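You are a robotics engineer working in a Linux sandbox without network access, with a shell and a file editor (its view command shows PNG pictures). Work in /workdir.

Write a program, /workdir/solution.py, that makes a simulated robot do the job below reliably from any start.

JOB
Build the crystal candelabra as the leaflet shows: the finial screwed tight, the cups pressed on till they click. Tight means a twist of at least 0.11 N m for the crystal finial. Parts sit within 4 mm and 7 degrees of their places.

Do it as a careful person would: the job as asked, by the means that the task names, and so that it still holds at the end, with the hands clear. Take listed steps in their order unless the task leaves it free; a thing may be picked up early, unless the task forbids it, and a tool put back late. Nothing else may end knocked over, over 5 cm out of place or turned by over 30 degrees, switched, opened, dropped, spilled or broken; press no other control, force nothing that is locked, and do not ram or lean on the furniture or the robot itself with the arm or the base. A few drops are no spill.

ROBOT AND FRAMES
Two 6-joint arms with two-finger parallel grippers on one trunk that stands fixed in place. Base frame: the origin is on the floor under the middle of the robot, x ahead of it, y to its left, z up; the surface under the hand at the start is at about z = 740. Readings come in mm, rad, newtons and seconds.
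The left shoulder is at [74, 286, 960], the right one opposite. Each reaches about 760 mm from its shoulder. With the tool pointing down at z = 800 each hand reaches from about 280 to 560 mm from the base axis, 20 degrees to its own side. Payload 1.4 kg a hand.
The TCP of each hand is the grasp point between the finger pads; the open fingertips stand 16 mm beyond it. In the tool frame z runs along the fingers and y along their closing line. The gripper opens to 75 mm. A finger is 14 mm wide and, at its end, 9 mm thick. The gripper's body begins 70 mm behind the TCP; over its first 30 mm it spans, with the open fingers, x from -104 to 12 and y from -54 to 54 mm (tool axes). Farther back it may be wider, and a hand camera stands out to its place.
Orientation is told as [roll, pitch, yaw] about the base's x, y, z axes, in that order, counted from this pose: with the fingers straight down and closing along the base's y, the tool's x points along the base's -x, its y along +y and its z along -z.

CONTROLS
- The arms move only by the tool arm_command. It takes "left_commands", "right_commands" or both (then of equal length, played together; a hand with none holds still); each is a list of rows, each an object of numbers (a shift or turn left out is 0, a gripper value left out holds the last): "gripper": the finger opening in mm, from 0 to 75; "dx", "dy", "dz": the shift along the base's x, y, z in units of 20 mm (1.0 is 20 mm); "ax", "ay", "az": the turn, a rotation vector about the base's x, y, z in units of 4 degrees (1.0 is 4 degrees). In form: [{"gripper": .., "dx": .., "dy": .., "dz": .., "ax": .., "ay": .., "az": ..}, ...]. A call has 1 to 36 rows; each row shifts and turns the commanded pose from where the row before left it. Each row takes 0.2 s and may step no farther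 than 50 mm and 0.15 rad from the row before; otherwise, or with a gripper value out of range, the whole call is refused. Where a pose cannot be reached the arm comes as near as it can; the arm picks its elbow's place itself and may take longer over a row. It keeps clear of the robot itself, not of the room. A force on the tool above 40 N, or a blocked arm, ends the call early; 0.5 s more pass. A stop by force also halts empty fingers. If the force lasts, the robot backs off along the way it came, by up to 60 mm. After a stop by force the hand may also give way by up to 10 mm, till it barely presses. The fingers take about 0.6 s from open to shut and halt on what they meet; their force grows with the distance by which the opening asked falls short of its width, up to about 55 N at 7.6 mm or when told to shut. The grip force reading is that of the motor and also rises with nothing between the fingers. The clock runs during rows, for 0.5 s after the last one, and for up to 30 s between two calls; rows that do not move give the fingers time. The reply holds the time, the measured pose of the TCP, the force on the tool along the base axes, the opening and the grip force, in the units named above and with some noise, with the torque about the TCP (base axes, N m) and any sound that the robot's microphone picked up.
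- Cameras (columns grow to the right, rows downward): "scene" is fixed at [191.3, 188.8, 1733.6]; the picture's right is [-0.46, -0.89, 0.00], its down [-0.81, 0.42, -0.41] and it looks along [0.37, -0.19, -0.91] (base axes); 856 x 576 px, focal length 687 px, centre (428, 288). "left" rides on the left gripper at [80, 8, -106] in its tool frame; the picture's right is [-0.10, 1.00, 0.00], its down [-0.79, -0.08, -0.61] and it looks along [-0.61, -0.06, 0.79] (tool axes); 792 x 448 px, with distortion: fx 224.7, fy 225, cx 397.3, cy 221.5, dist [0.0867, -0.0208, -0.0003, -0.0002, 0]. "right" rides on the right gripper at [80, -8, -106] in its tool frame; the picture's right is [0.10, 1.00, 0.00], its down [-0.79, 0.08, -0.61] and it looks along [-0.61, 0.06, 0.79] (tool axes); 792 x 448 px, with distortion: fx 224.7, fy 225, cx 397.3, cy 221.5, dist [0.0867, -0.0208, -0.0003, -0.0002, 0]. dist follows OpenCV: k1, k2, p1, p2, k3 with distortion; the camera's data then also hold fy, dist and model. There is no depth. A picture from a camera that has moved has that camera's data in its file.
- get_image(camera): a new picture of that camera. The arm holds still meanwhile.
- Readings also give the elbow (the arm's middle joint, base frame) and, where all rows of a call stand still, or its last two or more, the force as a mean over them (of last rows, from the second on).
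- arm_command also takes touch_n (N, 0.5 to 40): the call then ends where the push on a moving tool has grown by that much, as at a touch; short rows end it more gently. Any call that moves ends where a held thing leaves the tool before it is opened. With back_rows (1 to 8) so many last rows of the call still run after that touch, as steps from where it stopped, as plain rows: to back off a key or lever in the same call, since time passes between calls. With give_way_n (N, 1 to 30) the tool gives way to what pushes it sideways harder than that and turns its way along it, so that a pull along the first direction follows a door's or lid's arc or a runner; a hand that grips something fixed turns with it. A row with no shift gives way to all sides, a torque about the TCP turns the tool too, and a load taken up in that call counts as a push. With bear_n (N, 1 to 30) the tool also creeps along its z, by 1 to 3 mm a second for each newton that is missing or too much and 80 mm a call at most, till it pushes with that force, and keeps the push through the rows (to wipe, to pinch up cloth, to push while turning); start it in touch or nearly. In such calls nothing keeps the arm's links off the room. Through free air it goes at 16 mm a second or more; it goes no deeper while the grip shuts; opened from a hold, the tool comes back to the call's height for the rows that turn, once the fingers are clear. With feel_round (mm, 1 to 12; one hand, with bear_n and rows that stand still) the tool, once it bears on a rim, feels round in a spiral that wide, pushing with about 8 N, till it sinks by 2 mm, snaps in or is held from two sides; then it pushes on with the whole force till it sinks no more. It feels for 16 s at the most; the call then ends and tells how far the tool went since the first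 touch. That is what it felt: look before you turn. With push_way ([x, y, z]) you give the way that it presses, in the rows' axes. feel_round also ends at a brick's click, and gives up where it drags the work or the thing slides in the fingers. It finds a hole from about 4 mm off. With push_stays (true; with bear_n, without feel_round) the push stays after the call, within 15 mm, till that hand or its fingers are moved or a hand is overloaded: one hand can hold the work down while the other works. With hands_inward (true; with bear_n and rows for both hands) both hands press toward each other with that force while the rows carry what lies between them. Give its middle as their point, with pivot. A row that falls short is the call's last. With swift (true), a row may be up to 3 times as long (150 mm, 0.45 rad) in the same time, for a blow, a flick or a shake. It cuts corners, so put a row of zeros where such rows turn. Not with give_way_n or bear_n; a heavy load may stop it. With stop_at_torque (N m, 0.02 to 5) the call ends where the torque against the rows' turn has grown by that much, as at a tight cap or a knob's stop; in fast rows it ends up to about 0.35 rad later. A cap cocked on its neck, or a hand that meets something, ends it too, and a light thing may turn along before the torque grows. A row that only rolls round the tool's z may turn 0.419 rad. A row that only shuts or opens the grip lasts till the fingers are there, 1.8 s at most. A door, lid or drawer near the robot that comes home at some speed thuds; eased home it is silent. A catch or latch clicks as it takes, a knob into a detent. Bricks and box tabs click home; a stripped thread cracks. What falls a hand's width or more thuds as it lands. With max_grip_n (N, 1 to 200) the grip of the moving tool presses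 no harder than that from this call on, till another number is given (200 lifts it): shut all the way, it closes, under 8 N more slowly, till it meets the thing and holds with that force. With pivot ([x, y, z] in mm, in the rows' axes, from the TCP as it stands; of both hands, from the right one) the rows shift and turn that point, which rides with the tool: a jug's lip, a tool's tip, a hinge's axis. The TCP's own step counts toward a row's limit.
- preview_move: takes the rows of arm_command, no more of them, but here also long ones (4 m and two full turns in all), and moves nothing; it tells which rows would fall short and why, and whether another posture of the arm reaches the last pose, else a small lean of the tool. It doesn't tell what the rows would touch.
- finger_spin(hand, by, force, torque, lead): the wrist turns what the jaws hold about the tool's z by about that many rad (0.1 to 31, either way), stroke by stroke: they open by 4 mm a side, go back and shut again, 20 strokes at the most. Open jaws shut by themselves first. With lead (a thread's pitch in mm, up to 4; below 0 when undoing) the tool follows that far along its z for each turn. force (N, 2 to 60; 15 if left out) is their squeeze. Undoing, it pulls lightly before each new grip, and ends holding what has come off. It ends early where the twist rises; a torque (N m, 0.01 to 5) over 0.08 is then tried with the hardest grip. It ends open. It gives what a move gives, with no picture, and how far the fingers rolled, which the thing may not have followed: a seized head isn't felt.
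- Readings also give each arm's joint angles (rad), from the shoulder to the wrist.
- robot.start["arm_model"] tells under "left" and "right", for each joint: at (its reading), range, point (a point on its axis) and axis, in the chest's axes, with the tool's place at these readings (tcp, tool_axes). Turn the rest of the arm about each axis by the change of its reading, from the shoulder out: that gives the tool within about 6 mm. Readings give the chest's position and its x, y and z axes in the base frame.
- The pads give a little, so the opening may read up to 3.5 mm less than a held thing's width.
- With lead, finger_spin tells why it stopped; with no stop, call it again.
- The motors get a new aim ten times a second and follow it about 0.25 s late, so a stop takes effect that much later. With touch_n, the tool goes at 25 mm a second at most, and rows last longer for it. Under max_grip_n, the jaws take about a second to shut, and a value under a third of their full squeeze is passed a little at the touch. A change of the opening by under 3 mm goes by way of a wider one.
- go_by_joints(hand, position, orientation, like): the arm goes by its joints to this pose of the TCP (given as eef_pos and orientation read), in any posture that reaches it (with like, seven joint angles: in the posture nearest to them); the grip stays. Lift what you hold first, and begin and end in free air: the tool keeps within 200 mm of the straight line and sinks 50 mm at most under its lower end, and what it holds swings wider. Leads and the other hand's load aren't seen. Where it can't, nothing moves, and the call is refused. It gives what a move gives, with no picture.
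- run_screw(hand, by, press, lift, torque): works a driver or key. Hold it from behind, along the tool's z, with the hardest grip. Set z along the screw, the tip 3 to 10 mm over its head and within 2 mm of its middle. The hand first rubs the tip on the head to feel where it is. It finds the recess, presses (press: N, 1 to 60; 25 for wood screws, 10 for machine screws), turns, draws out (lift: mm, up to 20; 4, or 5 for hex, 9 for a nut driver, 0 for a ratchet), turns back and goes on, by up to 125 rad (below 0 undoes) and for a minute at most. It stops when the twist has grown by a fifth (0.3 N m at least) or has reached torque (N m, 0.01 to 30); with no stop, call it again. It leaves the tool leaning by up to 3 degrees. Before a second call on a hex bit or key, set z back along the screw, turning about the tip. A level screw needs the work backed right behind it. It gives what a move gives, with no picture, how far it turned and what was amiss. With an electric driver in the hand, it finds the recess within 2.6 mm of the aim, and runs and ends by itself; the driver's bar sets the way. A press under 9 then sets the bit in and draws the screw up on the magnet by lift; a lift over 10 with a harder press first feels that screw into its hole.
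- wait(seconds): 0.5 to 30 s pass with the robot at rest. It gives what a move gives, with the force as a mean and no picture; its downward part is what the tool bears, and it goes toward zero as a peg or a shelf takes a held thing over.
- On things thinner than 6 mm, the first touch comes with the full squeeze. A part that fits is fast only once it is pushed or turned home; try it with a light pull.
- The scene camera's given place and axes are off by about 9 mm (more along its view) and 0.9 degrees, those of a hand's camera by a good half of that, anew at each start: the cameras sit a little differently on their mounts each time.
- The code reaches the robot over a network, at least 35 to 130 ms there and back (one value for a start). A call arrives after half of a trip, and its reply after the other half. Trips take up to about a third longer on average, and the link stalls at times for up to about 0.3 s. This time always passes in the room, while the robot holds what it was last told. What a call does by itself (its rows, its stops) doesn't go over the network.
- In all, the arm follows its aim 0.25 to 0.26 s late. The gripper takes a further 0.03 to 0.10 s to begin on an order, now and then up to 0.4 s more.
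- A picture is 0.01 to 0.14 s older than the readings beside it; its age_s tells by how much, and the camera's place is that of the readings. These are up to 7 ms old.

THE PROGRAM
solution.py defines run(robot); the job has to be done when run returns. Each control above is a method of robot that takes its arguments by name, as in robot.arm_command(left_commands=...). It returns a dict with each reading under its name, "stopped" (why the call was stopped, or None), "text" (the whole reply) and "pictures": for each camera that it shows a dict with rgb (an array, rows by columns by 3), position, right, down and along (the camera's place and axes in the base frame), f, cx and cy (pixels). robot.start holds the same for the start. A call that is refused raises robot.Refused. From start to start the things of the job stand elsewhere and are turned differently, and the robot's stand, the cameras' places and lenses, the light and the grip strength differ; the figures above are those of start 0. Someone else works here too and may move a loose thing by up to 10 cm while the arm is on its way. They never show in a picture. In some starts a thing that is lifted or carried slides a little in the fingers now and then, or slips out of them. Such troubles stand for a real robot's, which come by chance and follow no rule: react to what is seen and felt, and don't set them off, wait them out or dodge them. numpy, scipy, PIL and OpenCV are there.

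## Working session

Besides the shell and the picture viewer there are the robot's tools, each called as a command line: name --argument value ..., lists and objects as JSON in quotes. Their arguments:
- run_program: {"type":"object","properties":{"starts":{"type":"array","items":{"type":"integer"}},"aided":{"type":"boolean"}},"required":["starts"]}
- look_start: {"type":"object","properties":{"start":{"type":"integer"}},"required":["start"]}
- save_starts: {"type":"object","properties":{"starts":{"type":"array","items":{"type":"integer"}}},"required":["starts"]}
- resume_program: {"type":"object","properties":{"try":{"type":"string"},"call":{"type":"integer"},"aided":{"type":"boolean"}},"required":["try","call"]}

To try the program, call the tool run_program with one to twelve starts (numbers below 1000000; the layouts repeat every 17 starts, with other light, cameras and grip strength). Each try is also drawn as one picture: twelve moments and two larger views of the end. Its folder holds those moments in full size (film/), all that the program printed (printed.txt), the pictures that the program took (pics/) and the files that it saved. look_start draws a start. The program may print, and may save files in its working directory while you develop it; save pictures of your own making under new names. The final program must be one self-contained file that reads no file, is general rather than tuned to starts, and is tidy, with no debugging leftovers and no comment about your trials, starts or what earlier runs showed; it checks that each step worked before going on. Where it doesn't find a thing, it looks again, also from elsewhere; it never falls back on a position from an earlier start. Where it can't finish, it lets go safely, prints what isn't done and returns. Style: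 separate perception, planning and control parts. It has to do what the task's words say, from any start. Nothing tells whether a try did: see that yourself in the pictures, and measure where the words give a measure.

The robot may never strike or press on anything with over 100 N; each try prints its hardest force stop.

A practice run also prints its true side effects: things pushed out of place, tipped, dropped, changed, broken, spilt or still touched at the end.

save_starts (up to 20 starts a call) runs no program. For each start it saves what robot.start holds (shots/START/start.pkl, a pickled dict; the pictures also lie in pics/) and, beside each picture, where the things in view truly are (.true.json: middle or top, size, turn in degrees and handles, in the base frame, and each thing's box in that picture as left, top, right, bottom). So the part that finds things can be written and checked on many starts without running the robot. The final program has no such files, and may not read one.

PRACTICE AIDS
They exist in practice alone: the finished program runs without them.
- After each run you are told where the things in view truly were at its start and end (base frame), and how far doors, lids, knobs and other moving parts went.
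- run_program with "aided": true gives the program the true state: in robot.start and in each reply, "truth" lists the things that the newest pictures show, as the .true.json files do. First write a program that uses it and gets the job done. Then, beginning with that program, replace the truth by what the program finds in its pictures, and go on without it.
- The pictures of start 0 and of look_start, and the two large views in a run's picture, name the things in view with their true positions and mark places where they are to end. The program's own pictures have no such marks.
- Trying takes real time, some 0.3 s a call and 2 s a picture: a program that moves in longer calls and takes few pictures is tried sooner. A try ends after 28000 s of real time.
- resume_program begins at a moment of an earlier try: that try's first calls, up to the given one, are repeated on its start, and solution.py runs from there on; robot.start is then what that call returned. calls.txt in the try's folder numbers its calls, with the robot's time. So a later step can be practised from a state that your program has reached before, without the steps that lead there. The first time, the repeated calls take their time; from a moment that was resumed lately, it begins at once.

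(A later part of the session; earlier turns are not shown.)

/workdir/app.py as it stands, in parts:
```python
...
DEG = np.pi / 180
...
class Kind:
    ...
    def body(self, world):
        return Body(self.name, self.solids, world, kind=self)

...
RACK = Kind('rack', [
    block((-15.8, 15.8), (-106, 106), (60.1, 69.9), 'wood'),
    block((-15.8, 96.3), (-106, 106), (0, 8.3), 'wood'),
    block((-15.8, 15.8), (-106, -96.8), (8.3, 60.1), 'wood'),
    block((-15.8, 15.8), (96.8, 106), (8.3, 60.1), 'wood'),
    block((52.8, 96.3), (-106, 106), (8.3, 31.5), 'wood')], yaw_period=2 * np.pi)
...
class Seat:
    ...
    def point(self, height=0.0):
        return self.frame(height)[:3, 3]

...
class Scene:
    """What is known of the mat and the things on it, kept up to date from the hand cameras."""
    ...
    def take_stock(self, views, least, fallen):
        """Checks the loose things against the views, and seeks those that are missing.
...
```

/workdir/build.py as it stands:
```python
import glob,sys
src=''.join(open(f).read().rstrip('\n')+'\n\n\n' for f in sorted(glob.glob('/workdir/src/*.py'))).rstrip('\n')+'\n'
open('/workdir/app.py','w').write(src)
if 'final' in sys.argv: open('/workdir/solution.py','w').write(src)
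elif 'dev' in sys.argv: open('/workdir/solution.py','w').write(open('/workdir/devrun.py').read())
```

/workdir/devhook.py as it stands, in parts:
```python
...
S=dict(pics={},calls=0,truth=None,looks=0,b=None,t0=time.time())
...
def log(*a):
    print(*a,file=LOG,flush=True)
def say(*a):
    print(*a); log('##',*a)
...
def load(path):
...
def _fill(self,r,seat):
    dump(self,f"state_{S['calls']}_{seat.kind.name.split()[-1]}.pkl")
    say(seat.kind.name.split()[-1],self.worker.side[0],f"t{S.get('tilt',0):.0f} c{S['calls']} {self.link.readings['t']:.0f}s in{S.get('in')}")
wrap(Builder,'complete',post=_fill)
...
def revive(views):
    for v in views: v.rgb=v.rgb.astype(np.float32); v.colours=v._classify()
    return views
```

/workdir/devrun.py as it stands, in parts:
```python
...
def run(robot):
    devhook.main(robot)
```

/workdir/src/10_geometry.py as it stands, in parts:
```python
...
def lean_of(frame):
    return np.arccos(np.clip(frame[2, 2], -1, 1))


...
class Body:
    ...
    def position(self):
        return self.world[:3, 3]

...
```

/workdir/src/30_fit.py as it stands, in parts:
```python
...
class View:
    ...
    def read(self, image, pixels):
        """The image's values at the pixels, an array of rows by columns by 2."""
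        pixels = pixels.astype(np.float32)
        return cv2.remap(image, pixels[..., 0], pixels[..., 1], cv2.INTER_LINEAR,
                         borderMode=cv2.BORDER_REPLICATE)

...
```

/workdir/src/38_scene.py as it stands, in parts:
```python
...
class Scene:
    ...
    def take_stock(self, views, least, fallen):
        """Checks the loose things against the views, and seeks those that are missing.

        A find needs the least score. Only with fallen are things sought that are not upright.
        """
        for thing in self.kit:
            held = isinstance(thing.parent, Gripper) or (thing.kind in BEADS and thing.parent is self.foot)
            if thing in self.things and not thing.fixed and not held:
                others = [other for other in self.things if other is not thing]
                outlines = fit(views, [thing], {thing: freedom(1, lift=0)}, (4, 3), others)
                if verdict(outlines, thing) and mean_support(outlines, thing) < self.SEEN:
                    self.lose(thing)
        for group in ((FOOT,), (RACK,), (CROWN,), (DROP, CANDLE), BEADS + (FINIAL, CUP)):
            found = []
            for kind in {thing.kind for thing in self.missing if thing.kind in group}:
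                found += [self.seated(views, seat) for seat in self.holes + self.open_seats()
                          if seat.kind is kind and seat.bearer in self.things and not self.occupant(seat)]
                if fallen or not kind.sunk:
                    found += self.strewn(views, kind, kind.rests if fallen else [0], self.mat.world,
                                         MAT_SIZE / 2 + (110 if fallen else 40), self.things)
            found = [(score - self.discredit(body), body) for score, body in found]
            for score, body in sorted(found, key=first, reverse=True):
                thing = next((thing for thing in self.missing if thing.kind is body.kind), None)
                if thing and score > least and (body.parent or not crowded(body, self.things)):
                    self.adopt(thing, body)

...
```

```bash
cd /workdir && cat > plan.py <<'EOF'
from devhook import *
def go(robot):
    app.run(robot)
EOF
python3 build.py dev && cat devrun.py && cat src/30_fit.py
```

```text
import sys,os,pickle,time,json,traceback,glob
sys.path.insert(0,'/workdir')
import numpy as np
import app, devhook
def run(robot):
    devhook.main(robot)
# ====================================================================== perception


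# How much it counts against an edge that the same colour goes on beyond it.
SAME_COLOUR = {'dark': 0.97, 'pale': 0.3}


def step_up(value, low, high):
    return np.clip((value - low) / (high - low), 0, 1)


class View:
    """One picture, with the body that stands for its camera and those that cover part of it."""

    def __init__(self, picture, camera):
        self.camera, self.covers = camera, []
        self.rgb = picture['rgb'].astype(np.float32)
        self.size = np.array(self.rgb.shape[1::-1])
        self.focal = np.array([picture['f'], picture.get('fy', picture['f'])])
        self.middle = np.array([picture['cx'], picture['cy']]) - 0.5
        self.lens = np.array(picture.get('dist', np.zeros(5)), float)
        self.colours = self._classify()

    def _classify(self):
        """For each of the kit's colours, how well each pixel matches it, from 0 to 1.

        Odd is whatever stands out from its surroundings.
        """
        smooth = cv2.GaussianBlur(self.rgb, (0, 0), 0.6) + 3
        red, green, blue = np.moveaxis(np.log(smooth), 2, 0)
        warm, purple, light = red - blue, (red + blue) / 2 - green, smooth.max(axis=2)
        pale = (light < 245) & (np.abs(purple) < 0.12) & (warm < 0.4) & (warm > -0.15)
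        pale &= light >= np.percentile(light[pale], 75) if pale.any() else False
        white = np.median(light[pale]) if pale.any() else 180.0
        if pale.any():
            warm = warm - np.clip(np.median(warm[pale]), 0.05, 0.3)
            purple = purple - np.clip(np.median(purple[pale]), -0.08, 0.03)
        glare = step_up(light, 235, 250)
        black = step_up(light / white, 0.2, 0.13)
        felt = step_up(purple, 0.1, 0.2) * step_up(warm, 0.3, 0.15) * step_up(warm, -0.6, -0.45)
        dim = step_up(light / white, 0.55, 0.4) * step_up(np.abs(warm), 0.4, 0.25) * (1 - felt)
        coarse = cv2.resize(np.uint8(self.rgb), None, fx=0.25, fy=0.25, interpolation=cv2.INTER_AREA)
        around = cv2.resize(cv2.medianBlur(coarse, 19), tuple(self.size)).astype(np.float32)
        return {
            'odd': step_up(np.abs(np.log((smooth + 7) / (around + 10))).max(axis=2), 0.08, 0.25),
            'felt': felt,
            'gold': np.maximum(step_up(warm, 0.45, 0.7) * step_up(purple, 0.08, 0.0), 0.4 * glare),
            'wood': step_up(warm, 0.25, 0.45) * step_up(purple, 0.12, 0.04),
            'pink': step_up(purple, 0.2, 0.32) * step_up(warm, 0.15, 0.3),
            'dark': np.maximum(dim, black),
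            'pale': step_up(purple, 0.22, 0.12) * step_up(warm, 0.5, 0.3),
        }

    def project(self, points):
        """Pixels of world points; far outside the picture for points beyond the lens's field."""
        local = unplace(self.camera.world, points)
        depth = np.maximum(local[..., 2], 1e-3)
        x, y = local[..., 0] / depth, local[..., 1] / depth
        square = x * x + y * y
        k1, k2, p1, p2 = self.lens[:4]
        gain = 1 + square * (k1 + k2 * square)
        pixels = np.stack([x * gain + 2 * p1 * x * y + p2 * (square + 2 * x * x),
                           y * gain + 2 * p2 * x * y + p1 * (square + 2 * y * y)], -1)
        return np.where(square[..., None] < 3.3, pixels * self.focal + self.middle, -1e4)

    def pixel_rates(self, points):
        """How the pixels change with the points: an array of 2 x 3 matrices."""
        base = self.project(points)
        return np.stack([self.project(points + 0.01 * axis) - base for axis in np.eye(3)], -1) * 100

    def rays(self, pixels):
        matrix = np.array([[self.focal[0], 0, self.middle[0]], [0, self.focal[1], self.middle[1]],
                           [0, 0, 1]])
        flat = cv2.undistortPointsIter(np.array(pixels, float).reshape(-1, 1, 2), matrix, self.lens,
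                                       None, None, (cv2.TERM_CRITERIA_COUNT, 20, 0))[:, 0]
        return np.c_[flat, np.ones(len(flat))] @ self.camera.world[:3, :3].T

    def on_level(self, pixels, height):
        rays = self.rays(pixels)
        eye = self.camera.position
        return eye + rays * ((height - eye[2]) / np.minimum(rays[:, 2], -1e-3))[:, None]

    def shows(self, pixels, border=3):
        return ((pixels > border) & (pixels < self.size - 1 - border)).all(axis=-1)

    def read(self, image, pixels):
        """The image's values at the pixels, an array of rows by columns by 2."""
        pixels = pixels.astype(np.float32)
        return cv2.remap(image, pixels[..., 0], pixels[..., 1], cv2.INTER_LINEAR,
                         borderMode=cv2.BORDER_REPLICATE)

    def hidden(self, points, bodies, owners=None):
        bodies = [None if body is self.camera else body for body in [*bodies, *self.covers]]
        return behind(self.camera.position, points, bodies, owners)


def behind(viewpoint, points, bodies, owners=None):
    """Which of the points lie behind one of the bodies. Owners tells whose point each is."""
    hidden = np.zeros(len(points), bool)
    distance = np.linalg.norm(points - viewpoint, axis=1)
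    for index, body in enumerate(bodies):
        if body is None:
            continue
        frame = body.world
        eye, local = unplace(frame, viewpoint), unplace(frame, points)
        rays = (local - eye) / distance[:, None]
        own = owners == index if owners is not None else np.zeros(len(points), bool)
        for solid in body.solids:
            if solid.hollow:
                continue
            offset = solid.centre - eye
            along = np.clip(rays @ offset, 0, distance)
            near = offset @ offset - 2 * along * (rays @ offset) + along ** 2
            near = (near < (solid.radius + 3) ** 2) & ~hidden
            for chosen, grow in ((near & own, -0.3), (near & ~own, 1.2)):
                if chosen.any():
                    ends = local[chosen] - rays[chosen] * (1.0 if grow < 0 else 6.0)
                    hidden[chosen] = solid.hides(eye, ends, grow)
    return hidden


class Outline:
    """The edges that a view should show of the bodies, as points with normals in the picture."""

    def __init__(self, view, bodies, others=(), spacing=3.5, clear=False):
        self.view, self.bodies = view, list(bodies)
        rows, self.solids = [np.zeros((0, 11))], []
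        for index, body in enumerate(self.bodies):
            frame = body.world
            eye = unplace(frame, view.camera.position)
            for solid in body.solids:
                if solid.slack is None:
                    continue
                away = max(np.linalg.norm(solid.centre - eye), 60)
                parts = solid.outline(eye, spacing * away / view.focal[0])
                labels = np.tile((index, len(self.solids)), (len(parts[0]), 1))
                self.solids.append(solid)
                rows.append(np.c_[place(frame, parts[0]), parts[1] @ frame[:3, :3].T,
                                  parts[2] @ frame[:3, :3].T, labels])
        rows = np.vstack(rows)
        rows = rows[view.shows(view.project(rows[:, :3]))]
        if not clear:
            rows = rows[~view.hidden(rows[:, :3], self.bodies + list(others), rows[:, 9])]
        self.points, self.owner, self.solid = rows[:, :3], *rows[:, 9:].T.astype(int)
        self.pixels, rates = view.project(self.points), view.pixel_rates(self.points)
        self.normal = unit(np.einsum('nij,nj->ni', rates, rows[:, 3:6])[:, ::-1] * (1, -1))
        self.rate = np.einsum('ni,nij->nj', self.normal, rates)
        side = np.einsum('nj,nj->n', self.rate, rows[:, 6:9])
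        self.normal[side < 0] *= -1
        self.rate[side < 0] *= -1
        self.rim = side != 0
        slack = np.array([self.solids[k].slack for k in self.solid])
        self.noise = np.hypot(0.4, slack * np.linalg.norm(self.rate, axis=1))
        self.colour = np.array([self.solids[k].colour or '' for k in self.solid])
        self.frames = [body.world for body in self.bodies]

    def evidence(self, reach):
        """Offsets along the normals, and how much each looks like the edge that is sought."""
        offsets = np.arange(-reach - 1, reach + 1.01, 0.5)
        if not len(self.points):
            return offsets[2:-2], *np.zeros((2, 0, len(offsets) - 4))
        line = self.pixels[:, None] + offsets[:, None] * self.normal[:, None]
        beside = 1.3 * self.normal[:, None, ::-1] * (1, -1)
        profile = sum(self.view.read(self.view.rgb, line + k * beside) for k in (-1, 0, 1)) / 3
        change = np.linalg.norm(profile[:, 3:] - profile[:, :-3], axis=2)
        contrast = (change[:, 1:] + change[:, :-1]) / 2
        level = 5 + 0.06 * profile[:, 2:-2].mean(axis=2)
        trust = contrast ** 2 / (contrast ** 2 + level ** 2)
        trust *= np.sqrt(contrast / (contrast.max(axis=1, keepdims=True) + 1e-6))
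        line = line[:, 2:-2]
        for colour, match in self.view.colours.items():
            chosen = (self.colour == colour) & self.rim
            if chosen.any():
                depth = 1.8 * self.normal[chosen, None]
                inside = self.view.read(match, line[chosen] - depth)
                outside = self.view.read(match, line[chosen] + depth)
                trust[chosen] *= (0.1 + 0.9 * inside) * (1 - SAME_COLOUR.get(colour, 0.6) * outside * inside)
        return offsets[2:-2], contrast, trust * self.view.shows(line, 1)

    def search(self, reach, keep=4):
        """Finds the best few edges across each point."""
        offsets, contrast, trust = self.evidence(reach)
        before, here, after = contrast[:, :-2], contrast[:, 1:-1], contrast[:, 2:]
        trust = trust[:, 1:-1] * ((here > before) & (here >= after))
        peak = offsets[1:-1] + 0.25 * (before - after) / np.minimum(before - 2 * here + after, -1e-6)
        best = np.argsort(-trust, axis=1)[:, :keep]
        self.found = np.clip(np.take_along_axis(peak, best, 1), -reach, reach)
        self.trust = np.take_along_axis(trust, best, 1)

    def misfit(self, blur):
        """With the bodies where they are now: the points, their pixel errors and their weights."""
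        points = self.points.copy()
        for index, body in enumerate(self.bodies):
            chosen = self.owner == index
            points[chosen] = place(body.world @ inverse(self.frames[index]), points[chosen])
        moved = np.einsum('ni,ni->n', self.view.project(points) - self.pixels, self.normal)
        errors = self.found - moved[:, None]
        odds = self.trust * np.exp(-0.5 * errors ** 2 / (blur ** 2 + self.noise[:, None] ** 2))
        total = odds.sum(axis=1) + 1e-12
        return points, (odds * errors).sum(axis=1) / total, total / (total + 0.15)

    def jacobian(self, points, body):
        """How the points' pixels move across the edges with a step of the body."""
        sign = np.array([body in other.lineage() for other in self.bodies], float)[self.owner]
        sign -= body in self.view.camera.lineage()
        return sign[:, None] * np.c_[self.rate, np.cross(points - body.position, self.rate)]

    def settle(self):
        """Notes how well the picture bears out each point, with the bodies where they are now."""
        self.weights = self.misfit(0.6)[2]

    def quality(self):
        return self.weights.sum() / (len(self.weights) + 1)

    def support(self, body):
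        """The share of the body's expected edges that the picture bears out, and their number."""
        weights = self.weights[self.owner == self.bodies.index(body)]
        return (weights.mean() if len(weights) else 0.0), len(weights)


def freedom(shift, lean_deg=0.0, yaw_deg=0.0, lift=None):
    """How far a body may be from where it is thought to be, as one standard deviation."""
    lift = shift if lift is None else lift
    return np.maximum([shift, shift, lift, lean_deg * DEG, lean_deg * DEG, yaw_deg * DEG], 1e-5)


def fit(views, bodies, loose, reaches=(7, 3), others=(), clear=False):
    """Moves the loose bodies until the outlines match the views. Returns the outlines.

    The others only hide things. With clear, nothing does.
    """
    start = {body: body.local for body in loose}
    prior = np.concatenate(list(loose.values())) ** -2.0
    for reach in reaches:
        outlines = [Outline(view, bodies, others, clear=clear) for view in views]
        for outline in outlines:
            outline.search(reach)
        for blur in np.geomspace(reach / 2, max(reach / 8, 0.5), 6):
            drift = [difference(body.world, (body.parent.world if body.parent else np.eye(4))
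                                @ start[body]) for body in loose]
            matrix, vector = np.diag(prior), -prior * np.concatenate(drift)
            for outline in outlines:
                points, errors, weights = outline.misfit(blur)
                jacobian = np.hstack([outline.jacobian(points, body) for body in loose])
                weighted = jacobian.T * weights / (3 * outline.noise ** 2 + blur ** 2)
                matrix += weighted @ jacobian
                vector += weighted @ errors
            steps = np.linalg.solve(matrix, vector).reshape(-1, 6)
            for body, step in sorted(zip(loose, steps), key=lambda pair: -len(pair[0].lineage())):
                body.world = stepped(body.world, step)
    for body, deviation in zip(loose, np.sqrt(np.diag(np.linalg.inv(matrix))).reshape(-1, 6)):
        body.doubt = deviation
    for outline in outlines:
        outline.settle()
    return outlines


def verdict(outlines, body):
    """1 if the views show the body, -1 if they show that it is not there, 0 if they can't tell."""
    shares, counts = np.array([outline.support(body) for outline in outlines]).T
    if counts.sum() < 16:
        return 0
    usual = np.array([outline.quality() for outline in outlines])
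    ratio = shares @ counts / (usual @ counts)
    return 1 if ratio > 0.72 else -1 if ratio < 0.58 else 0


def choose_guess(views, body, guesses, slack, others):
    """Fits the body from each guess at its pose, leaves it at the best and returns its support.

    The first guess is the expected one. It stands unless another is clearly better.
    """
    results = []
    for guess in guesses:
        body.local = guess
        support = mean_support(fit(views, [body], {body: slack}, (9, 4), others), body)
        results.append((support + 0.04 * (not results), body.local))
        if results[0][0] > 0.72:
            break
    body.local = max(results, key=first)[1]
```

run_program --starts '[4]' --aided true

```text
start 4: the program ran to its end; ended at 11 s after 8 calls; force stops 0; side effects: none; picture: runs/028_start4/film.png
truly, at the start (base frame, mm): candelabra foot middle [494.0, -3.0, 838.0], turned -89.0 degrees; crystal ball bead middle [383.0, 295.0, 765.0], turned -89.0 degrees; rhinestone spacer middle [385.0, 220.0, 754.0], turned -89.0 degrees; pink barrel bead middle [386.0, 150.0, 770.0], turned -89.0 degrees; candelabra crown middle [535.0, 233.0, 770.0], turned -44.0 degrees; pink crystal drop middle [536.0, -147.0, 797.0], turned -89.0 degrees; white taper candle middle [611.0, -146.0, 811.0], turned -89.0 degrees; pink crystal drop middle [537.0, -202.0, 797.0], turned -89.0 degrees; white taper candle middle [612.0, -201.0, 811.0], turned -89.0 degrees; pink crystal drop middle [538.0, -257.0, 797.0], turned -89.0 degrees; white taper candle middle [613.0, -256.0, 811.0], turned -89.0 degrees; pink crystal drop middle [539.0, -312.0, 797.0], turned -89.0 degrees; white taper candle middle [614.0, -311.0, 811.0], turned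 -89.0 degrees; crystal finial middle [386.0, -230.0, 767.0], turned -179.0 degrees; candle cup middle [456.0, -149.0, 764.0], turned -179.0 degrees; candle cup middle [457.0, -204.0, 764.0], turned -179.0 degrees
truly, at the end (base frame, mm): candelabra foot middle [494.0, -3.0, 838.0], turned -89.0 degrees; crystal ball bead middle [383.0, 295.0, 765.0], turned -89.0 degrees; rhinestone spacer middle [385.0, 220.0, 754.0], turned -89.0 degrees; pink barrel bead middle [386.0, 150.0, 770.0], turned -89.0 degrees; candelabra crown middle [535.0, 233.0, 770.0], turned -44.0 degrees; pink crystal drop middle [536.0, -147.0, 797.0], turned -89.0 degrees; white taper candle middle [611.0, -146.0, 811.0], turned -89.0 degrees; pink crystal drop middle [537.0, -202.0, 797.0], turned -89.0 degrees; white taper candle middle [612.0, -201.0, 811.0], turned -89.0 degrees; pink crystal drop middle [538.0, -257.0, 797.0], turned -89.0 degrees; white taper candle middle [613.0, -256.0, 811.0], turned -89.0 degrees; pink crystal drop middle [539.0, -312.0, 797.0], turned -89.0 degrees; white taper candle middle [614.0, -311.0, 811.0], turned -89.0 degrees; crystal finial middle [386.0, -230.0, 767.0], turned -179.0 degrees; candle cup middle [456.0, -149.0, 764.0], turned -179.0 degrees; candle cup middle [457.0, -204.0, 764.0], turned -179.0 degrees
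Traceback (most recent call last):
  File "/workdir/devhook.py", line 112, in main
    try: g['go'](Spy(robot))
         ~~~~~~~^^^^^^^^^^^^
  File "<string>", line 3, in go
  File "/workdir/app.py", line 2267, in run
    builder.build()
    ~~~~~~~~~~~~~^^
  File "/workdir/app.py", line 2091, in build
    self.search()
    ~~~~~~~~~~~^^
  File "/workdir/app.py", line 1979, in search
    self.scene.take_stock(views, least, fallen=self.tours > 0)
    ~~~~~~~~~~~~~~~~~~~~~^^^^^^^^^^^^^^^^^^^^^^^^^^^^^^^^^^^^^
  File "/workdir/devhook.py", line 122, in g
    r=f(self,*a,**k)
  File "/workdir/app.py", line 1160, in take_stock
    found = [(score - self.discredit(body), body) for score, body in found]
              ~~~~~~^~~~~~~~~~~~~~~~~~~~~~
TypeError: unsupported operand type(s) for -: 'NoneType' and 'float'

checkpoint end call 8 t 11.2 real 36
```

```bash
cd /workdir && python3 - <<'EOF'
s=open('src/30_fit.py').read()
s=s.replace("    body.local = max(results, key=first)[1]\n","    support, body.local = max(results, key=first)\n    return support\n") if s.rstrip().endswith("body.local = max(results, key=first)[1]") else s
open('src/30_fit.py','w').write(s)
EOF
tail -8 src/30_fit.py; python3 build.py dev; ls runs/028_start4/looks; cat > t14.py <<'EOF'
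import sys; from devhook import *
import devhook; devhook.LOG=open('/dev/null','w')
b,views,least,fallen,truth=load(sys.argv[1]); S['b']=b; revive(views); sc=b.scene
f0=Scene.seated
def seated(self,views,seat):
    r=f0(self,views,seat); print('seat',seat.kind.name,seat.point(),round(r[0],2)); return r
Scene.seated=seated
f1=Scene.strewn
def strewn(self,views,kind,*a):
    r=f1(self,views,kind,*a); print('strewn',kind.name,[(round(float(s),2),x.position.round().tolist(),round(lean_of(x.world)/DEG)) for s,x in sorted(r,key=first,reverse=True)[:kind.count+2]]); return r
Scene.strewn=strewn
t=time.time(); devhook.dump=lambda *a:None
sc.take_stock(views,least,fallen); print(time.time()-t,[t.name for t in sc.missing])
EOF
export OMP_NUM_THREADS=1 OPENBLAS_NUM_THREADS=1; python3 t14.py runs/028_start4/looks/stock_8.pkl
```

```text
    for guess in guesses:
        body.local = guess
        support = mean_support(fit(views, [body], {body: slack}, (9, 4), others), body)
        results.append((support + 0.04 * (not results), body.local))
        if results[0][0] > 0.72:
            break
    support, body.local = max(results, key=first)
    return support
001.jpg
001.pics
001.pkl
002.jpg
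002.pics
002.pkl
003.jpg
003.pics
003.pkl
004.jpg
004.pics
004.pkl
stock_8.pkl
strewn foot [(0.62, [496.0, 7.0, 747.0], 0), (0.28, [578.0, -151.0, 747.0], 0), (0.28, [579.0, -202.0, 747.0], 0)]
strewn rack [(0.4, [538.0, -220.0, 747.0], 0)]
strewn crown [(0.7, [535.0, 243.0, 747.0], 0)]
seat crystal ball bead [495.8   7.  781.8] 0.13
strewn crystal ball bead [(0.74, [383.0, 305.0, 747.0], 0), (0.46, [466.0, -246.0, 747.0], 0), (0.42, [469.0, -302.0, 747.0], 0)]
strewn crystal finial [(0.67, [389.0, -221.0, 747.0], 0), (0.52, [459.0, -139.0, 747.0], 0), (0.51, [461.0, -249.0, 747.0], 0)]
strewn rhinestone spacer [(0.72, [385.0, 229.0, 747.0], 0), (0.49, [478.0, -312.0, 747.0], 0), (0.45, [477.0, -254.0, 747.0], 0)]
strewn candle cup [(0.68, [462.0, -249.0, 747.0], 0), (0.63, [460.0, -139.0, 747.0], 0), (0.63, [461.0, -194.0, 747.0], 0), (0.63, [464.0, -304.0, 747.0], 0), (0.54, [389.0, -221.0, 747.0], 0), (0.48, [386.0, 301.0, 747.0], 0)]
strewn pink barrel bead [(0.63, [387.0, 159.0, 747.0], 0), (0.19, [390.0, 173.0, 747.0], 0), (0.19, [369.0, 164.0, 747.0], 0)]
20.245999336242676 ['rack', 'pink crystal drop', 'pink crystal drop', 'pink crystal drop', 'pink crystal drop', 'white taper candle', 'white taper candle', 'white taper candle', 'white taper candle']
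```

```bash
cd /workdir && python3 - <<'EOF'
s=open('src/38_scene.py').read()
s=s.replace("""            found = []
            for kind in {thing""","""            found, needed = [], self.SEEN if RACK in group else least
            for kind in {thing""").replace("if thing and score > least and","if thing and score > needed and")
s=s.replace("A find needs the least score. Only","A find needs the least score, but for the rack, which its load hides in part. Only")
open('src/38_scene.py','w').write(s)
EOF
python3 build.py dev; export OMP_NUM_THREADS=1 OPENBLAS_NUM_THREADS=1; python3 t14.py runs/028_start4/looks/stock_8.pkl
```

```text
strewn foot [(0.62, [496.0, 7.0, 747.0], 0), (0.28, [578.0, -151.0, 747.0], 0), (0.28, [579.0, -202.0, 747.0], 0)]
strewn rack [(0.4, [538.0, -220.0, 747.0], 0)]
strewn crown [(0.7, [535.0, 243.0, 747.0], 0)]
seat pink crystal drop [ 535.1 -302.1  759.3] 0.53
seat pink crystal drop [ 536.8 -247.1  759.3] 0.6
seat pink crystal drop [ 538.4 -192.1  759.3] 0.68
seat pink crystal drop [ 540.1 -137.1  759.3] 0.67
seat white taper candle [ 610.1 -304.3  755.3] 0.52
seat white taper candle [ 611.8 -249.3  755.3] 0.61
seat white taper candle [ 613.4 -194.4  755.3] 0.71
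seat white taper candle [ 615.  -139.4  755.3] 0.69
strewn candle cup [(0.68, [462.0, -249.0, 747.0], 0), (0.63, [460.0, -139.0, 747.0], 0), (0.63, [461.0, -194.0, 747.0], 0), (0.63, [464.0, -304.0, 747.0], 0), (0.54, [389.0, -221.0, 747.0], 0), (0.48, [386.0, 301.0, 747.0], 0)]
seat crystal ball bead [495.8   7.  781.8] 0.13
strewn crystal ball bead [(0.74, [383.0, 305.0, 747.0], 0), (0.46, [466.0, -246.0, 747.0], 0), (0.42, [469.0, -302.0, 747.0], 0)]
strewn crystal finial [(0.67, [389.0, -221.0, 747.0], 0), (0.52, [459.0, -139.0, 747.0], 0), (0.51, [461.0, -249.0, 747.0], 0)]
strewn rhinestone spacer [(0.72, [385.0, 229.0, 747.0], 0), (0.49, [478.0, -312.0, 747.0], 0), (0.45, [477.0, -254.0, 747.0], 0)]
strewn pink barrel bead [(0.63, [387.0, 159.0, 747.0], 0), (0.19, [390.0, 173.0, 747.0], 0), (0.19, [369.0, 164.0, 747.0], 0)]
18.835105180740356 []
```

run_program --starts '[4]' --aided true

```text
start 4: the program ran to its end; ended at 1051 s after 641 calls; force stops 0; side effects: none; picture: runs/029_start4/film.png
truly, at the start (base frame, mm): candelabra foot middle [494.0, -3.0, 838.0], turned -89.0 degrees; crystal ball bead middle [383.0, 295.0, 765.0], turned -89.0 degrees; rhinestone spacer middle [385.0, 220.0, 754.0], turned -89.0 degrees; pink barrel bead middle [386.0, 150.0, 770.0], turned -89.0 degrees; candelabra crown middle [535.0, 233.0, 770.0], turned -44.0 degrees; pink crystal drop middle [536.0, -147.0, 797.0], turned -89.0 degrees; white taper candle middle [611.0, -146.0, 811.0], turned -89.0 degrees; pink crystal drop middle [537.0, -202.0, 797.0], turned -89.0 degrees; white taper candle middle [612.0, -201.0, 811.0], turned -89.0 degrees; pink crystal drop middle [538.0, -257.0, 797.0], turned -89.0 degrees; white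 taper candle middle [613.0, -256.0, 811.0], turned -89.0 degrees; pink crystal drop middle [539.0, -312.0, 797.0], turned -89.0 degrees; white taper candle middle [614.0, -311.0, 811.0], turned -89.0 degrees; crystal finial middle [386.0, -230.0, 767.0], turned -179.0 degrees; candle cup middle [456.0, -149.0, 764.0], turned -179.0 degrees; candle cup middle [457.0, -204.0, 764.0], turned -179.0 degrees
truly, at the end (base frame, mm): candelabra foot middle [494.0, -3.0, 838.0], turned -92.0 degrees; crystal ball bead middle [493.0, -3.0, 799.0], turned -113.0 degrees; rhinestone spacer middle [493.0, -3.0, 822.0], turned -114.0 degrees; pink barrel bead middle [494.0, -3.0, 851.0], turned -103.0 degrees; candelabra crown middle [494.0, -3.0, 894.0], turned -90.0 degrees; pink crystal drop middle [538.0, 42.0, 883.0], turned -107.0 degrees; white taper candle middle [579.0, -3.0, 966.0], turned -63.0 degrees; pink crystal drop middle [540.0, -47.0, 883.0], turned -48.0 degrees; white taper candle middle [494.0, 82.0, 966.0], turned -46.0 degrees; pink crystal drop middle [452.0, 42.0, 883.0], turned -52.0 degrees; white taper candle middle [494.0, -88.0, 966.0], turned -44.0 degrees; pink crystal drop middle [451.0, -46.0, 883.0], turned -53.0 degrees; white taper candle middle [410.0, -3.0, 966.0], turned -36.0 degrees; crystal finial middle [494.0, -3.0, 936.0], turned 159.0 degrees; candle cup middle [579.0, -3.0, 915.0], turned 154.0 degrees; candle cup middle [494.0, 82.0, 915.0], turned 173.0 degrees
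bead l t46 c37 68s in6
spacer l t44 c68 116s in8
bead l t44 c101 160s in10
crown l t34 c130 200s in7
finial r t39 c265 486s in13
drop r t41 c291 530s in3
drop r t35 c321 574s in9
drop r t34 c351 620s in9
drop r t35 c383 666s in9
cup r t41 c424 722s in15
cup r t36 c458 772s in9
cup r t31 c487 813s in5
cup r t30 c518 857s in8
candle r t51 c545 897s in7
candle r t51 c573 940s in7
candle r t55 c600 981s in6
candle r t50 c626 1021s in5
The candelabra is built.
checkpoint end call 641 t 1051.2 real 1609
```

View /workdir/runs/029_start4/film.png

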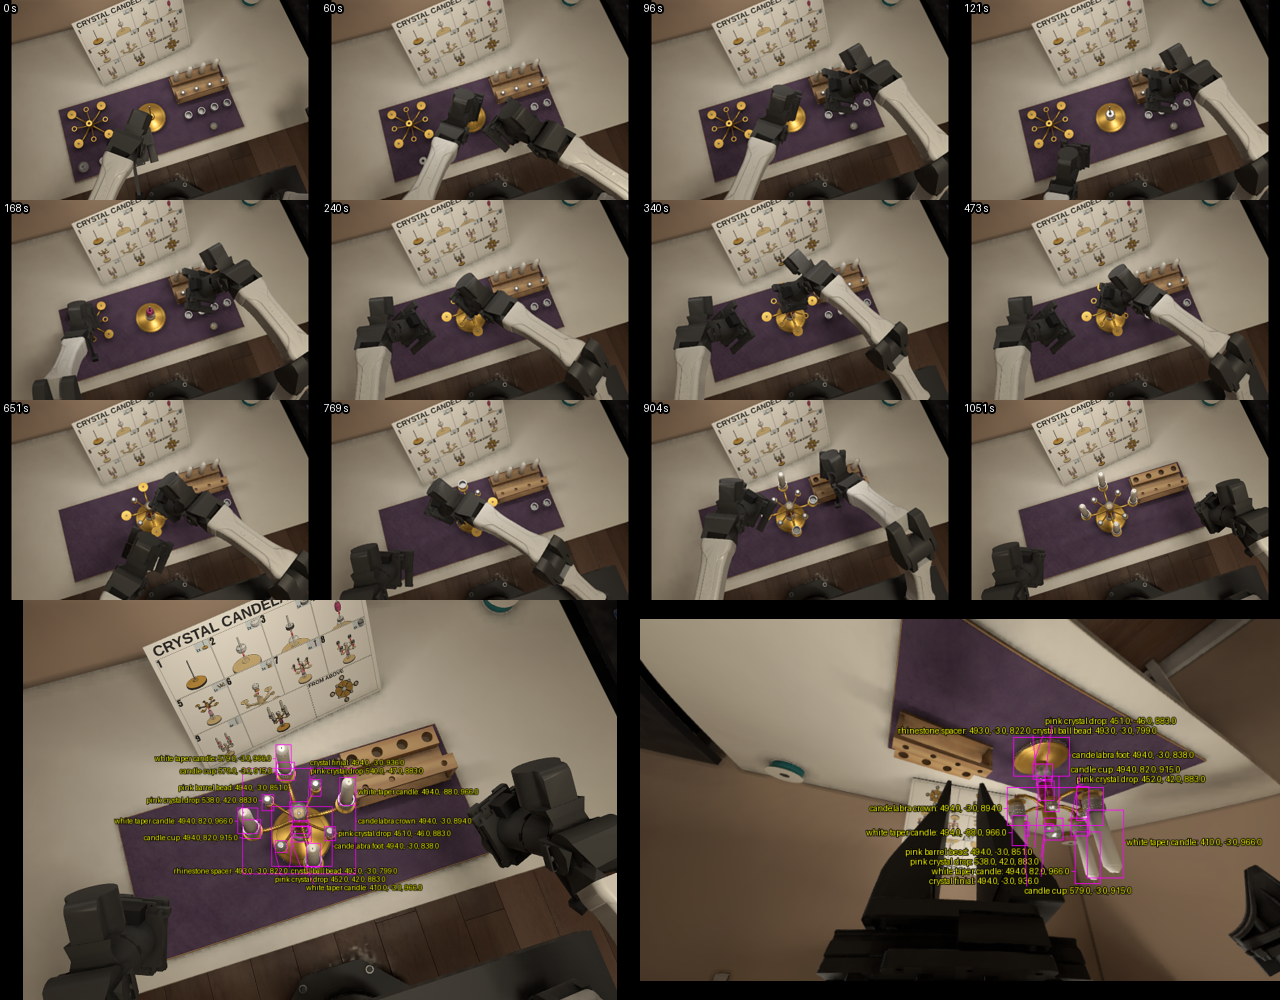

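```bash
cd /workdir && grep -n "heard\|LOW\|## " runs/029_start4/dev.log | cut -c1-220 | grep -v "^[0-9]*:## enter$" | head -120
```

```text
9:## stock [] [('foot', [496.0, 7.0, 747.0], 0), ('rack', [540.0, -219.0, 747.0], 0), ('bead', [383.0, 305.0, 747.0], 0), ('spacer', [385.0, 230.0, 747.0], 0), ('bead', [387.0, 160.0, 747.0], 0), ('crown', [535.0, 243.0,
11:## pick crystal ball bead [382.9 304.6 747.3] lean 0 left [-11.1  46. ]
38:## entered [-0.  -0.2 -5.6]
48:## bead l t46 c37 68s in6
50:## pick rhinestone spacer [384.8 229.7 747.3] lean 0 left [-12.1  45.2]
80:## entered [-0.2 -0.3 -5.5]
89:## spacer l t44 c68 116s in8
91:## pick pink barrel bead [386.9 159.6 747.3] lean 0 left [-23.2  45.3]
93:     LOW foot@496,7:0.45/69
124:## entered [ 0.1  0.3 -4.8]
133:## bead l t44 c101 160s in10
135:## pick crown [534.8 243.4 747.3] lean 0 left [ 5.  34.7]
164:## entered [ 1.1 -0.7 -6.8]
172:## crown l t34 c130 200s in7
174:## pick crystal finial [ 389.3 -220.7  747.3] lean 0 right [13.6 40.1]
176:     LOW foot@496,7:0.44/67
184:     LOW foot@496,7:0.43/72
214:## entered [-1.2  0.6 -4.9]
292:## twist 1.6911328413067817
300:## twist 1.6315165718858187
305:## twist 1.5539833421994198
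310:## twist 1.4889429782408372
315:## twist 1.4105121850882893
320:## twist 1.383282378358059
325:## twist 1.33279600545248
330:## twist 1.2600164770605926
335:## twist 1.2145211427321432
340:## twist 1.1698333723598588
345:## twist 1.0861945559616932
350:## twist 0.2836316557770772
355:## twist -1.244933518336124
362:## finial r t39 c265 486s in13
364:## pick pink crystal drop [ 539.3 -136.9  759.2] lean 0 right [55.1 40.4]
366:     LOW candle@617,-246:0.18/26
373:     LOW candle@617,-246:0.19/16
395:## entered [-0.8 -0.2 -3.7]
404:## drop r t41 c291 530s in3
406:## pick pink crystal drop [ 540.4 -191.9  759.2] lean 0 right [ 0.9 35.1]
439:## entered [ 0.7  0.6 -5.4]
445:     LOW rack@540,-219:0.41/65
449:## drop r t35 c321 574s in9
451:## pick pink crystal drop [ 541.5 -246.8  759.2] lean 0 right [ 7.1 34.9]
484:## entered [ 0.1  0.5 -4.1]
493:## drop r t34 c351 620s in9
495:## pick pink crystal drop [ 542.2 -301.4  759.3] lean 1 right [12.1 34.8]
504:     LOW foot@496,6:0.38/32
531:## entered [ 0.   0.5 -4.6]
540:## drop r t35 c383 666s in9
542:## pick candle cup [ 459.6 -139.   747.3] lean 0 right [58.2 40.4]
585:## entered [-0.8 -0.3 -3.8]
586:418 t716.0 r n3 d[ -9.4  -5.5 -20.3  -1.9   3.3  -0. ] at[580.4  -8.3 916.7] lag[ 9.6  5.9 30.3  2.  -4.2  0.4] F[-4.6, -2.2, 2.9] T[0.11, -0.23, 0.03] w27.9 g32.7   ['heard: snap']
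595:## cup r t41 c424 722s in15
597:## pick candle cup [ 460.9 -194.   747.3] lean 0 right [63.2 35.4]
633:## entered [ 0.1 -0.3 -5.6]
634:452 t767.5 r n3 d[ -6.6  -6.5 -17.7  -2.3   2.4  -0.1] at[498.1  73.9 920. ] lag[ 7.3  5.2 19.2  2.  -2.6  0.5] F[4.3, 3.3, 4.1] T[-0.05, -0.04, -0.02] w28.1 g33.1   ['heard: snap']
643:## cup r t36 c458 772s in9
645:## pick candle cup [ 462.2 -249.   747.3] lean 0 right [55.5 30.8]
654:     LOW foot@496,7:0.32/18
677:## entered [-0.3 -0.3 -4.9]
678:481 t808.3 r n2 d[ -7.4  -4.1 -12.8  -1.3   2.4  -0.1] at[496.1 -93.2 918.5] lag[ 5.4  4.3 12.3  1.1 -2.4  0.6] F[-0.5, 1.0, -0.2] T[0.01, -0.22, -0.04] w27.8 g32.7   ['heard: snap']
687:## cup r t31 c487 813s in5
689:## pick candle cup [ 463.5 -303.7  747.3] lean 0 right [-0.2 30.4]
722:## entered [-0.4 -0.7 -3.7]
723:512 t852.3 r n2 d[ -6.5  -5.6 -11.8  -1.8   2.1  -0. ] at[410.6 -10.2 918.6] lag[ 3.   6.3  9.7  1.1 -1.7  0.8] F[-2.8, -1.5, 0.3] T[0.14, -0.15, 0.02] w28.0 g30.2   ['heard: snap']
732:## cup r t30 c518 857s in8
734:## pick white taper candle [ 615.  -135.7  755.2] lean 0 right [ 5.  49.5]
765:## entered [ 0.  -0.5 -7. ]
773:## candle r t51 c545 897s in7
775:## pick white taper candle [ 615.5 -190.4  755.1] lean 0 right [-12.2  49.7]
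789:     LOW cup@497,-80:0.33/22
797:     LOW cup@497,-80:0.31/22
809:## entered [ 0.3  0.1 -3.8]
814:     LOW cup@497,-80:0.34/22
818:## candle r t51 c573 940s in7
820:## pick white taper candle [ 616.6 -245.6  755.1] lean 1 right [-18.   54.5]
851:## entered [ 0.4 -0.6 -7.1]
859:## candle r t55 c600 981s in6
861:## pick white taper candle [ 617.2 -300.   755.1] lean 1 right [-11.6  49.5]
891:## entered [-0.7  0.1 -4.5]
899:## candle r t50 c626 1021s in5
905:     LOW foot@495,7:0.42/42
914:## stock [] []
917:## The candelabra is built.
918:## checkpoint end call 641 t 1051.2 real 1609
```

run_program --starts '[106,107,108]' --aided true

```text
start 106: the program ran to its end; ended at 1044 s after 619 calls; force stops 0; side effects: none; picture: runs/030_start106/film.png
truly, at the start (base frame, mm): candelabra foot middle [494.0, -3.0, 838.0], turned -89.0 degrees; crystal ball bead middle [383.0, 295.0, 765.0], turned -89.0 degrees; rhinestone spacer middle [385.0, 220.0, 754.0], turned -89.0 degrees; pink barrel bead middle [386.0, 150.0, 770.0], turned -89.0 degrees; candelabra crown middle [535.0, 233.0, 770.0], turned -44.0 degrees; pink crystal drop middle [536.0, -147.0, 797.0], turned -89.0 degrees; white taper candle middle [611.0, -146.0, 811.0], turned -89.0 degrees; pink crystal drop middle [537.0, -202.0, 797.0], turned -89.0 degrees; white taper candle middle [612.0, -201.0, 811.0], turned -89.0 degrees; pink crystal drop middle [538.0, -257.0, 797.0], turned -89.0 degrees; white taper candle middle [613.0, -256.0, 811.0], turned -89.0 degrees; pink crystal drop middle [539.0, -312.0, 797.0], turned -89.0 degrees; white taper candle middle [614.0, -311.0, 811.0], turned -89.0 degrees; crystal finial middle [386.0, -230.0, 767.0],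 turned -179.0 degrees; candle cup middle [456.0, -149.0, 764.0], turned -179.0 degrees; candle cup middle [457.0, -204.0, 764.0], turned -179.0 degrees
truly, at the end (base frame, mm): candelabra foot middle [494.0, -4.0, 838.0], turned -94.0 degrees; crystal ball bead middle [493.0, -4.0, 799.0], turned -116.0 degrees; rhinestone spacer middle [494.0, -4.0, 822.0], turned -116.0 degrees; pink barrel bead middle [494.0, -5.0, 851.0], turned -106.0 degrees; candelabra crown middle [494.0, -4.0, 894.0], turned -92.0 degrees; pink crystal drop middle [539.0, 39.0, 883.0], turned -106.0 degrees; white taper candle middle [579.0, -8.0, 966.0], turned -64.0 degrees; pink crystal drop middle [537.0, -48.0, 883.0], turned -74.0 degrees; white taper candle middle [497.0, 80.0, 966.0], turned -47.0 degrees; pink crystal drop middle [451.0, 42.0, 883.0], turned -52.0 degrees; white taper candle middle [491.0, -89.0, 966.0], turned -31.0 degrees; pink crystal drop middle [448.0, -47.0, 883.0], turned -54.0 degrees; white taper candle middle [409.0, -1.0, 966.0], turned -59.0 degrees; crystal finial middle [494.0, -4.0, 936.0], turned 153.0 degrees; candle cup middle [579.0, -8.0, 915.0], turned 153.0 degrees; candle cup middle [498.0, 81.0, 915.0], turned 136.0 degrees
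bead l t45 c40 74s in9
spacer l t45 c74 122s in13
bead l t45 c102 162s in6
crown l t35 c128 200s in3
finial r t39 c263 494s in13
drop r t45 c298 555s in15
drop r t34 c323 592s in3
drop r t35 c349 636s in5
drop r t35 c381 682s in11
cup r t42 c408 723s in6
cup r t42 c437 767s in8
cup r t30 c464 807s in5
cup r t31 c494 846s in7
candle r t55 c522 885s in7
candle r t49 c550 926s in7
candle r t49 c576 966s in6
candle r t43 c604 1011s in7
The candelabra is built.
checkpoint end call 619 t 1044.0 real 1480

start 107: the program ran to its end; ended at 1071 s after 619 calls; force stops 0; side effects: none; picture: runs/030_start107/film.png
truly, at the start (base frame, mm): candelabra foot middle [495.0, -5.0, 838.0], turned -90.0 degrees; crystal ball bead middle [390.0, 295.0, 765.0], turned -90.0 degrees; rhinestone spacer middle [390.0, 220.0, 754.0], turned -90.0 degrees; pink barrel bead middle [390.0, 150.0, 770.0], turned -90.0 degrees; candelabra crown middle [540.0, 230.0, 770.0], turned -45.0 degrees; pink crystal drop middle [535.0, -150.0, 797.0], turned -90.0 degrees; white taper candle middle [610.0, -150.0, 811.0], turned -90.0 degrees; pink crystal drop middle [535.0, -205.0, 797.0], turned -90.0 degrees; white taper candle middle [610.0, -205.0, 811.0], turned -90.0 degrees; pink crystal drop middle [535.0, -260.0, 797.0], turned -90.0 degrees; white taper candle middle [610.0, -260.0, 811.0], turned -90.0 degrees; pink crystal drop middle [535.0, -315.0, 797.0], turned -90.0 degrees; white taper candle middle [610.0, -315.0, 811.0], turned -90.0 degrees; crystal finial middle [383.0, -230.0, 767.0], turned 180.0 degrees; candle cup middle [455.0, -150.0, 764.0], turned 180.0 degrees; candle cup middle [455.0, -205.0, 764.0], turned 180.0 degrees
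truly, at the end (base frame, mm): candelabra foot middle [494.0, -3.0, 838.0], turned -92.0 degrees; crystal ball bead middle [494.0, -3.0, 799.0], turned -117.0 degrees; rhinestone spacer middle [494.0, -3.0, 822.0], turned -89.0 degrees; pink barrel bead middle [495.0, -3.0, 851.0], turned -102.0 degrees; candelabra crown middle [495.0, -3.0, 894.0], turned -91.0 degrees; pink crystal drop middle [538.0, -46.0, 883.0], turned -89.0 degrees; white taper candle middle [580.0, -4.0, 966.0], turned -63.0 degrees; pink crystal drop middle [538.0, 41.0, 883.0], turned -98.0 degrees; white taper candle middle [494.0, -88.0, 966.0], turned -50.0 degrees; pink crystal drop middle [450.0, -45.0, 883.0], turned -35.0 degrees; white taper candle middle [496.0, 82.0, 966.0], turned -40.0 degrees; pink crystal drop middle [452.0, 42.0, 883.0], turned -69.0 degrees; white taper candle middle [410.0, -3.0, 966.0], turned -59.0 degrees; crystal finial middle [494.0, -3.0, 936.0], turned 175.0 degrees; candle cup middle [580.0, -4.0, 915.0], turned 143.0 degrees; candle cup middle [494.0, -88.0, 915.0], turned 158.0 degrees
bead l t45 c38 71s in6
spacer l t45 c70 120s in10
bead l t44 c101 162s in10
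crown l t35 c128 202s in6
follow crystal finial [ 390.9 -228.5  745.4] True [ 403.7 -163.   745.4]
A step did not work: the crystal finial has been moved.
finial r t39 c248 485s in5
drop r t36 c271 524s in2
drop r t40 c307 582s in12
drop r t35 c335 630s in5
drop r t34 c367 676s in10
cup r t39 c400 726s in10
cup r t31 c430 769s in6
cup r t38 c460 819s in7
cup r t31 c493 867s in10
candle r t51 c524 910s in9
candle r t52 c552 951s in5
candle r t50 c579 996s in7
candle r t49 c604 1038s in6
The candelabra is built.
checkpoint end call 619 t 1070.6 real 1471

start 108: the program ran to its end; ended at 1034 s after 632 calls; force stops 0; side effects: none; picture: runs/030_start108/film.png
truly, at the start (base frame, mm): candelabra foot middle [495.0, -5.0, 838.0], turned -90.0 degrees; crystal ball bead middle [390.0, 295.0, 765.0], turned -90.0 degrees; rhinestone spacer middle [390.0, 220.0, 754.0], turned -90.0 degrees; pink barrel bead middle [390.0, 150.0, 770.0], turned -90.0 degrees; candelabra crown middle [540.0, 230.0, 770.0], turned -45.0 degrees; pink crystal drop middle [535.0, -150.0, 797.0], turned -90.0 degrees; white taper candle middle [610.0, -150.0, 811.0], turned -90.0 degrees; pink crystal drop middle [535.0, -205.0, 797.0], turned -90.0 degrees; white taper candle middle [610.0, -205.0, 811.0], turned -90.0 degrees; pink crystal drop middle [535.0, -260.0, 797.0], turned -90.0 degrees; white taper candle middle [610.0, -260.0, 811.0], turned -90.0 degrees; pink crystal drop middle [535.0, -315.0, 797.0], turned -90.0 degrees; white taper candle middle [610.0, -315.0, 811.0], turned -90.0 degrees; crystal finial middle [383.0, -230.0, 767.0], turned 180.0 degrees; candle cup middle [455.0, -150.0, 764.0], turned 180.0 degrees; candle cup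 middle [455.0, -205.0, 764.0], turned 180.0 degrees
truly, at the end (base frame, mm): candelabra foot middle [493.0, -5.0, 838.0], turned -94.0 degrees; crystal ball bead middle [493.0, -5.0, 799.0], turned -115.0 degrees; rhinestone spacer middle [493.0, -6.0, 822.0], turned -91.0 degrees; pink barrel bead middle [492.0, -5.0, 851.0], turned -104.0 degrees; candelabra crown middle [493.0, -6.0, 894.0], turned -93.0 degrees; pink crystal drop middle [538.0, 37.0, 883.0], turned -118.0 degrees; white taper candle middle [578.0, -9.0, 966.0], turned -63.0 degrees; pink crystal drop middle [535.0, -50.0, 883.0], turned -36.0 degrees; white taper candle middle [497.0, 79.0, 966.0], turned -37.0 degrees; pink crystal drop middle [452.0, 39.0, 883.0], turned -63.0 degrees; white taper candle middle [489.0, -91.0, 966.0], turned -31.0 degrees; pink crystal drop middle [447.0, -48.0, 883.0], turned -64.0 degrees; white taper candle middle [408.0, -2.0, 966.0], turned -59.0 degrees; crystal finial middle [493.0, -5.0, 936.0], turned 158.0 degrees; candle cup middle [578.0, -9.0, 915.0], turned 156.0 degrees; candle cup middle [497.0, 79.0, 915.0], turned 173.0 degrees
bead l t45 c42 74s in10
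spacer l t44 c72 116s in7
bead l t44 c107 162s in11
crown l t35 c137 206s in8
finial r t40 c264 492s in5
drop r t41 c295 535s in10
drop r t35 c323 576s in4
drop r t35 c350 618s in6
drop r t35 c379 661s in7
cup r t34 c406 698s in5
cup r t35 c437 745s in8
cup r t30 c474 795s in13
cup r t31 c502 832s in5
candle r t56 c534 875s in11
candle r t43 c561 917s in6
candle r t50 c590 959s in8
candle r t49 c617 1002s in6
The candelabra is built.
checkpoint end call 632 t 1033.8 real 1465
```

```bash
cd /workdir && python3 - <<'EOF'
s=open('devhook.py').read()
s=s.replace("""    say(seat.kind.name.split()[-1],self.worker.side[0],""","""    log('##',seat.kind.name.split()[-1],self.worker.side[0],""")
open('devhook.py','w').write(s)
EOF
cp -r src /tmp/src_030
```

```text
(no output)
```

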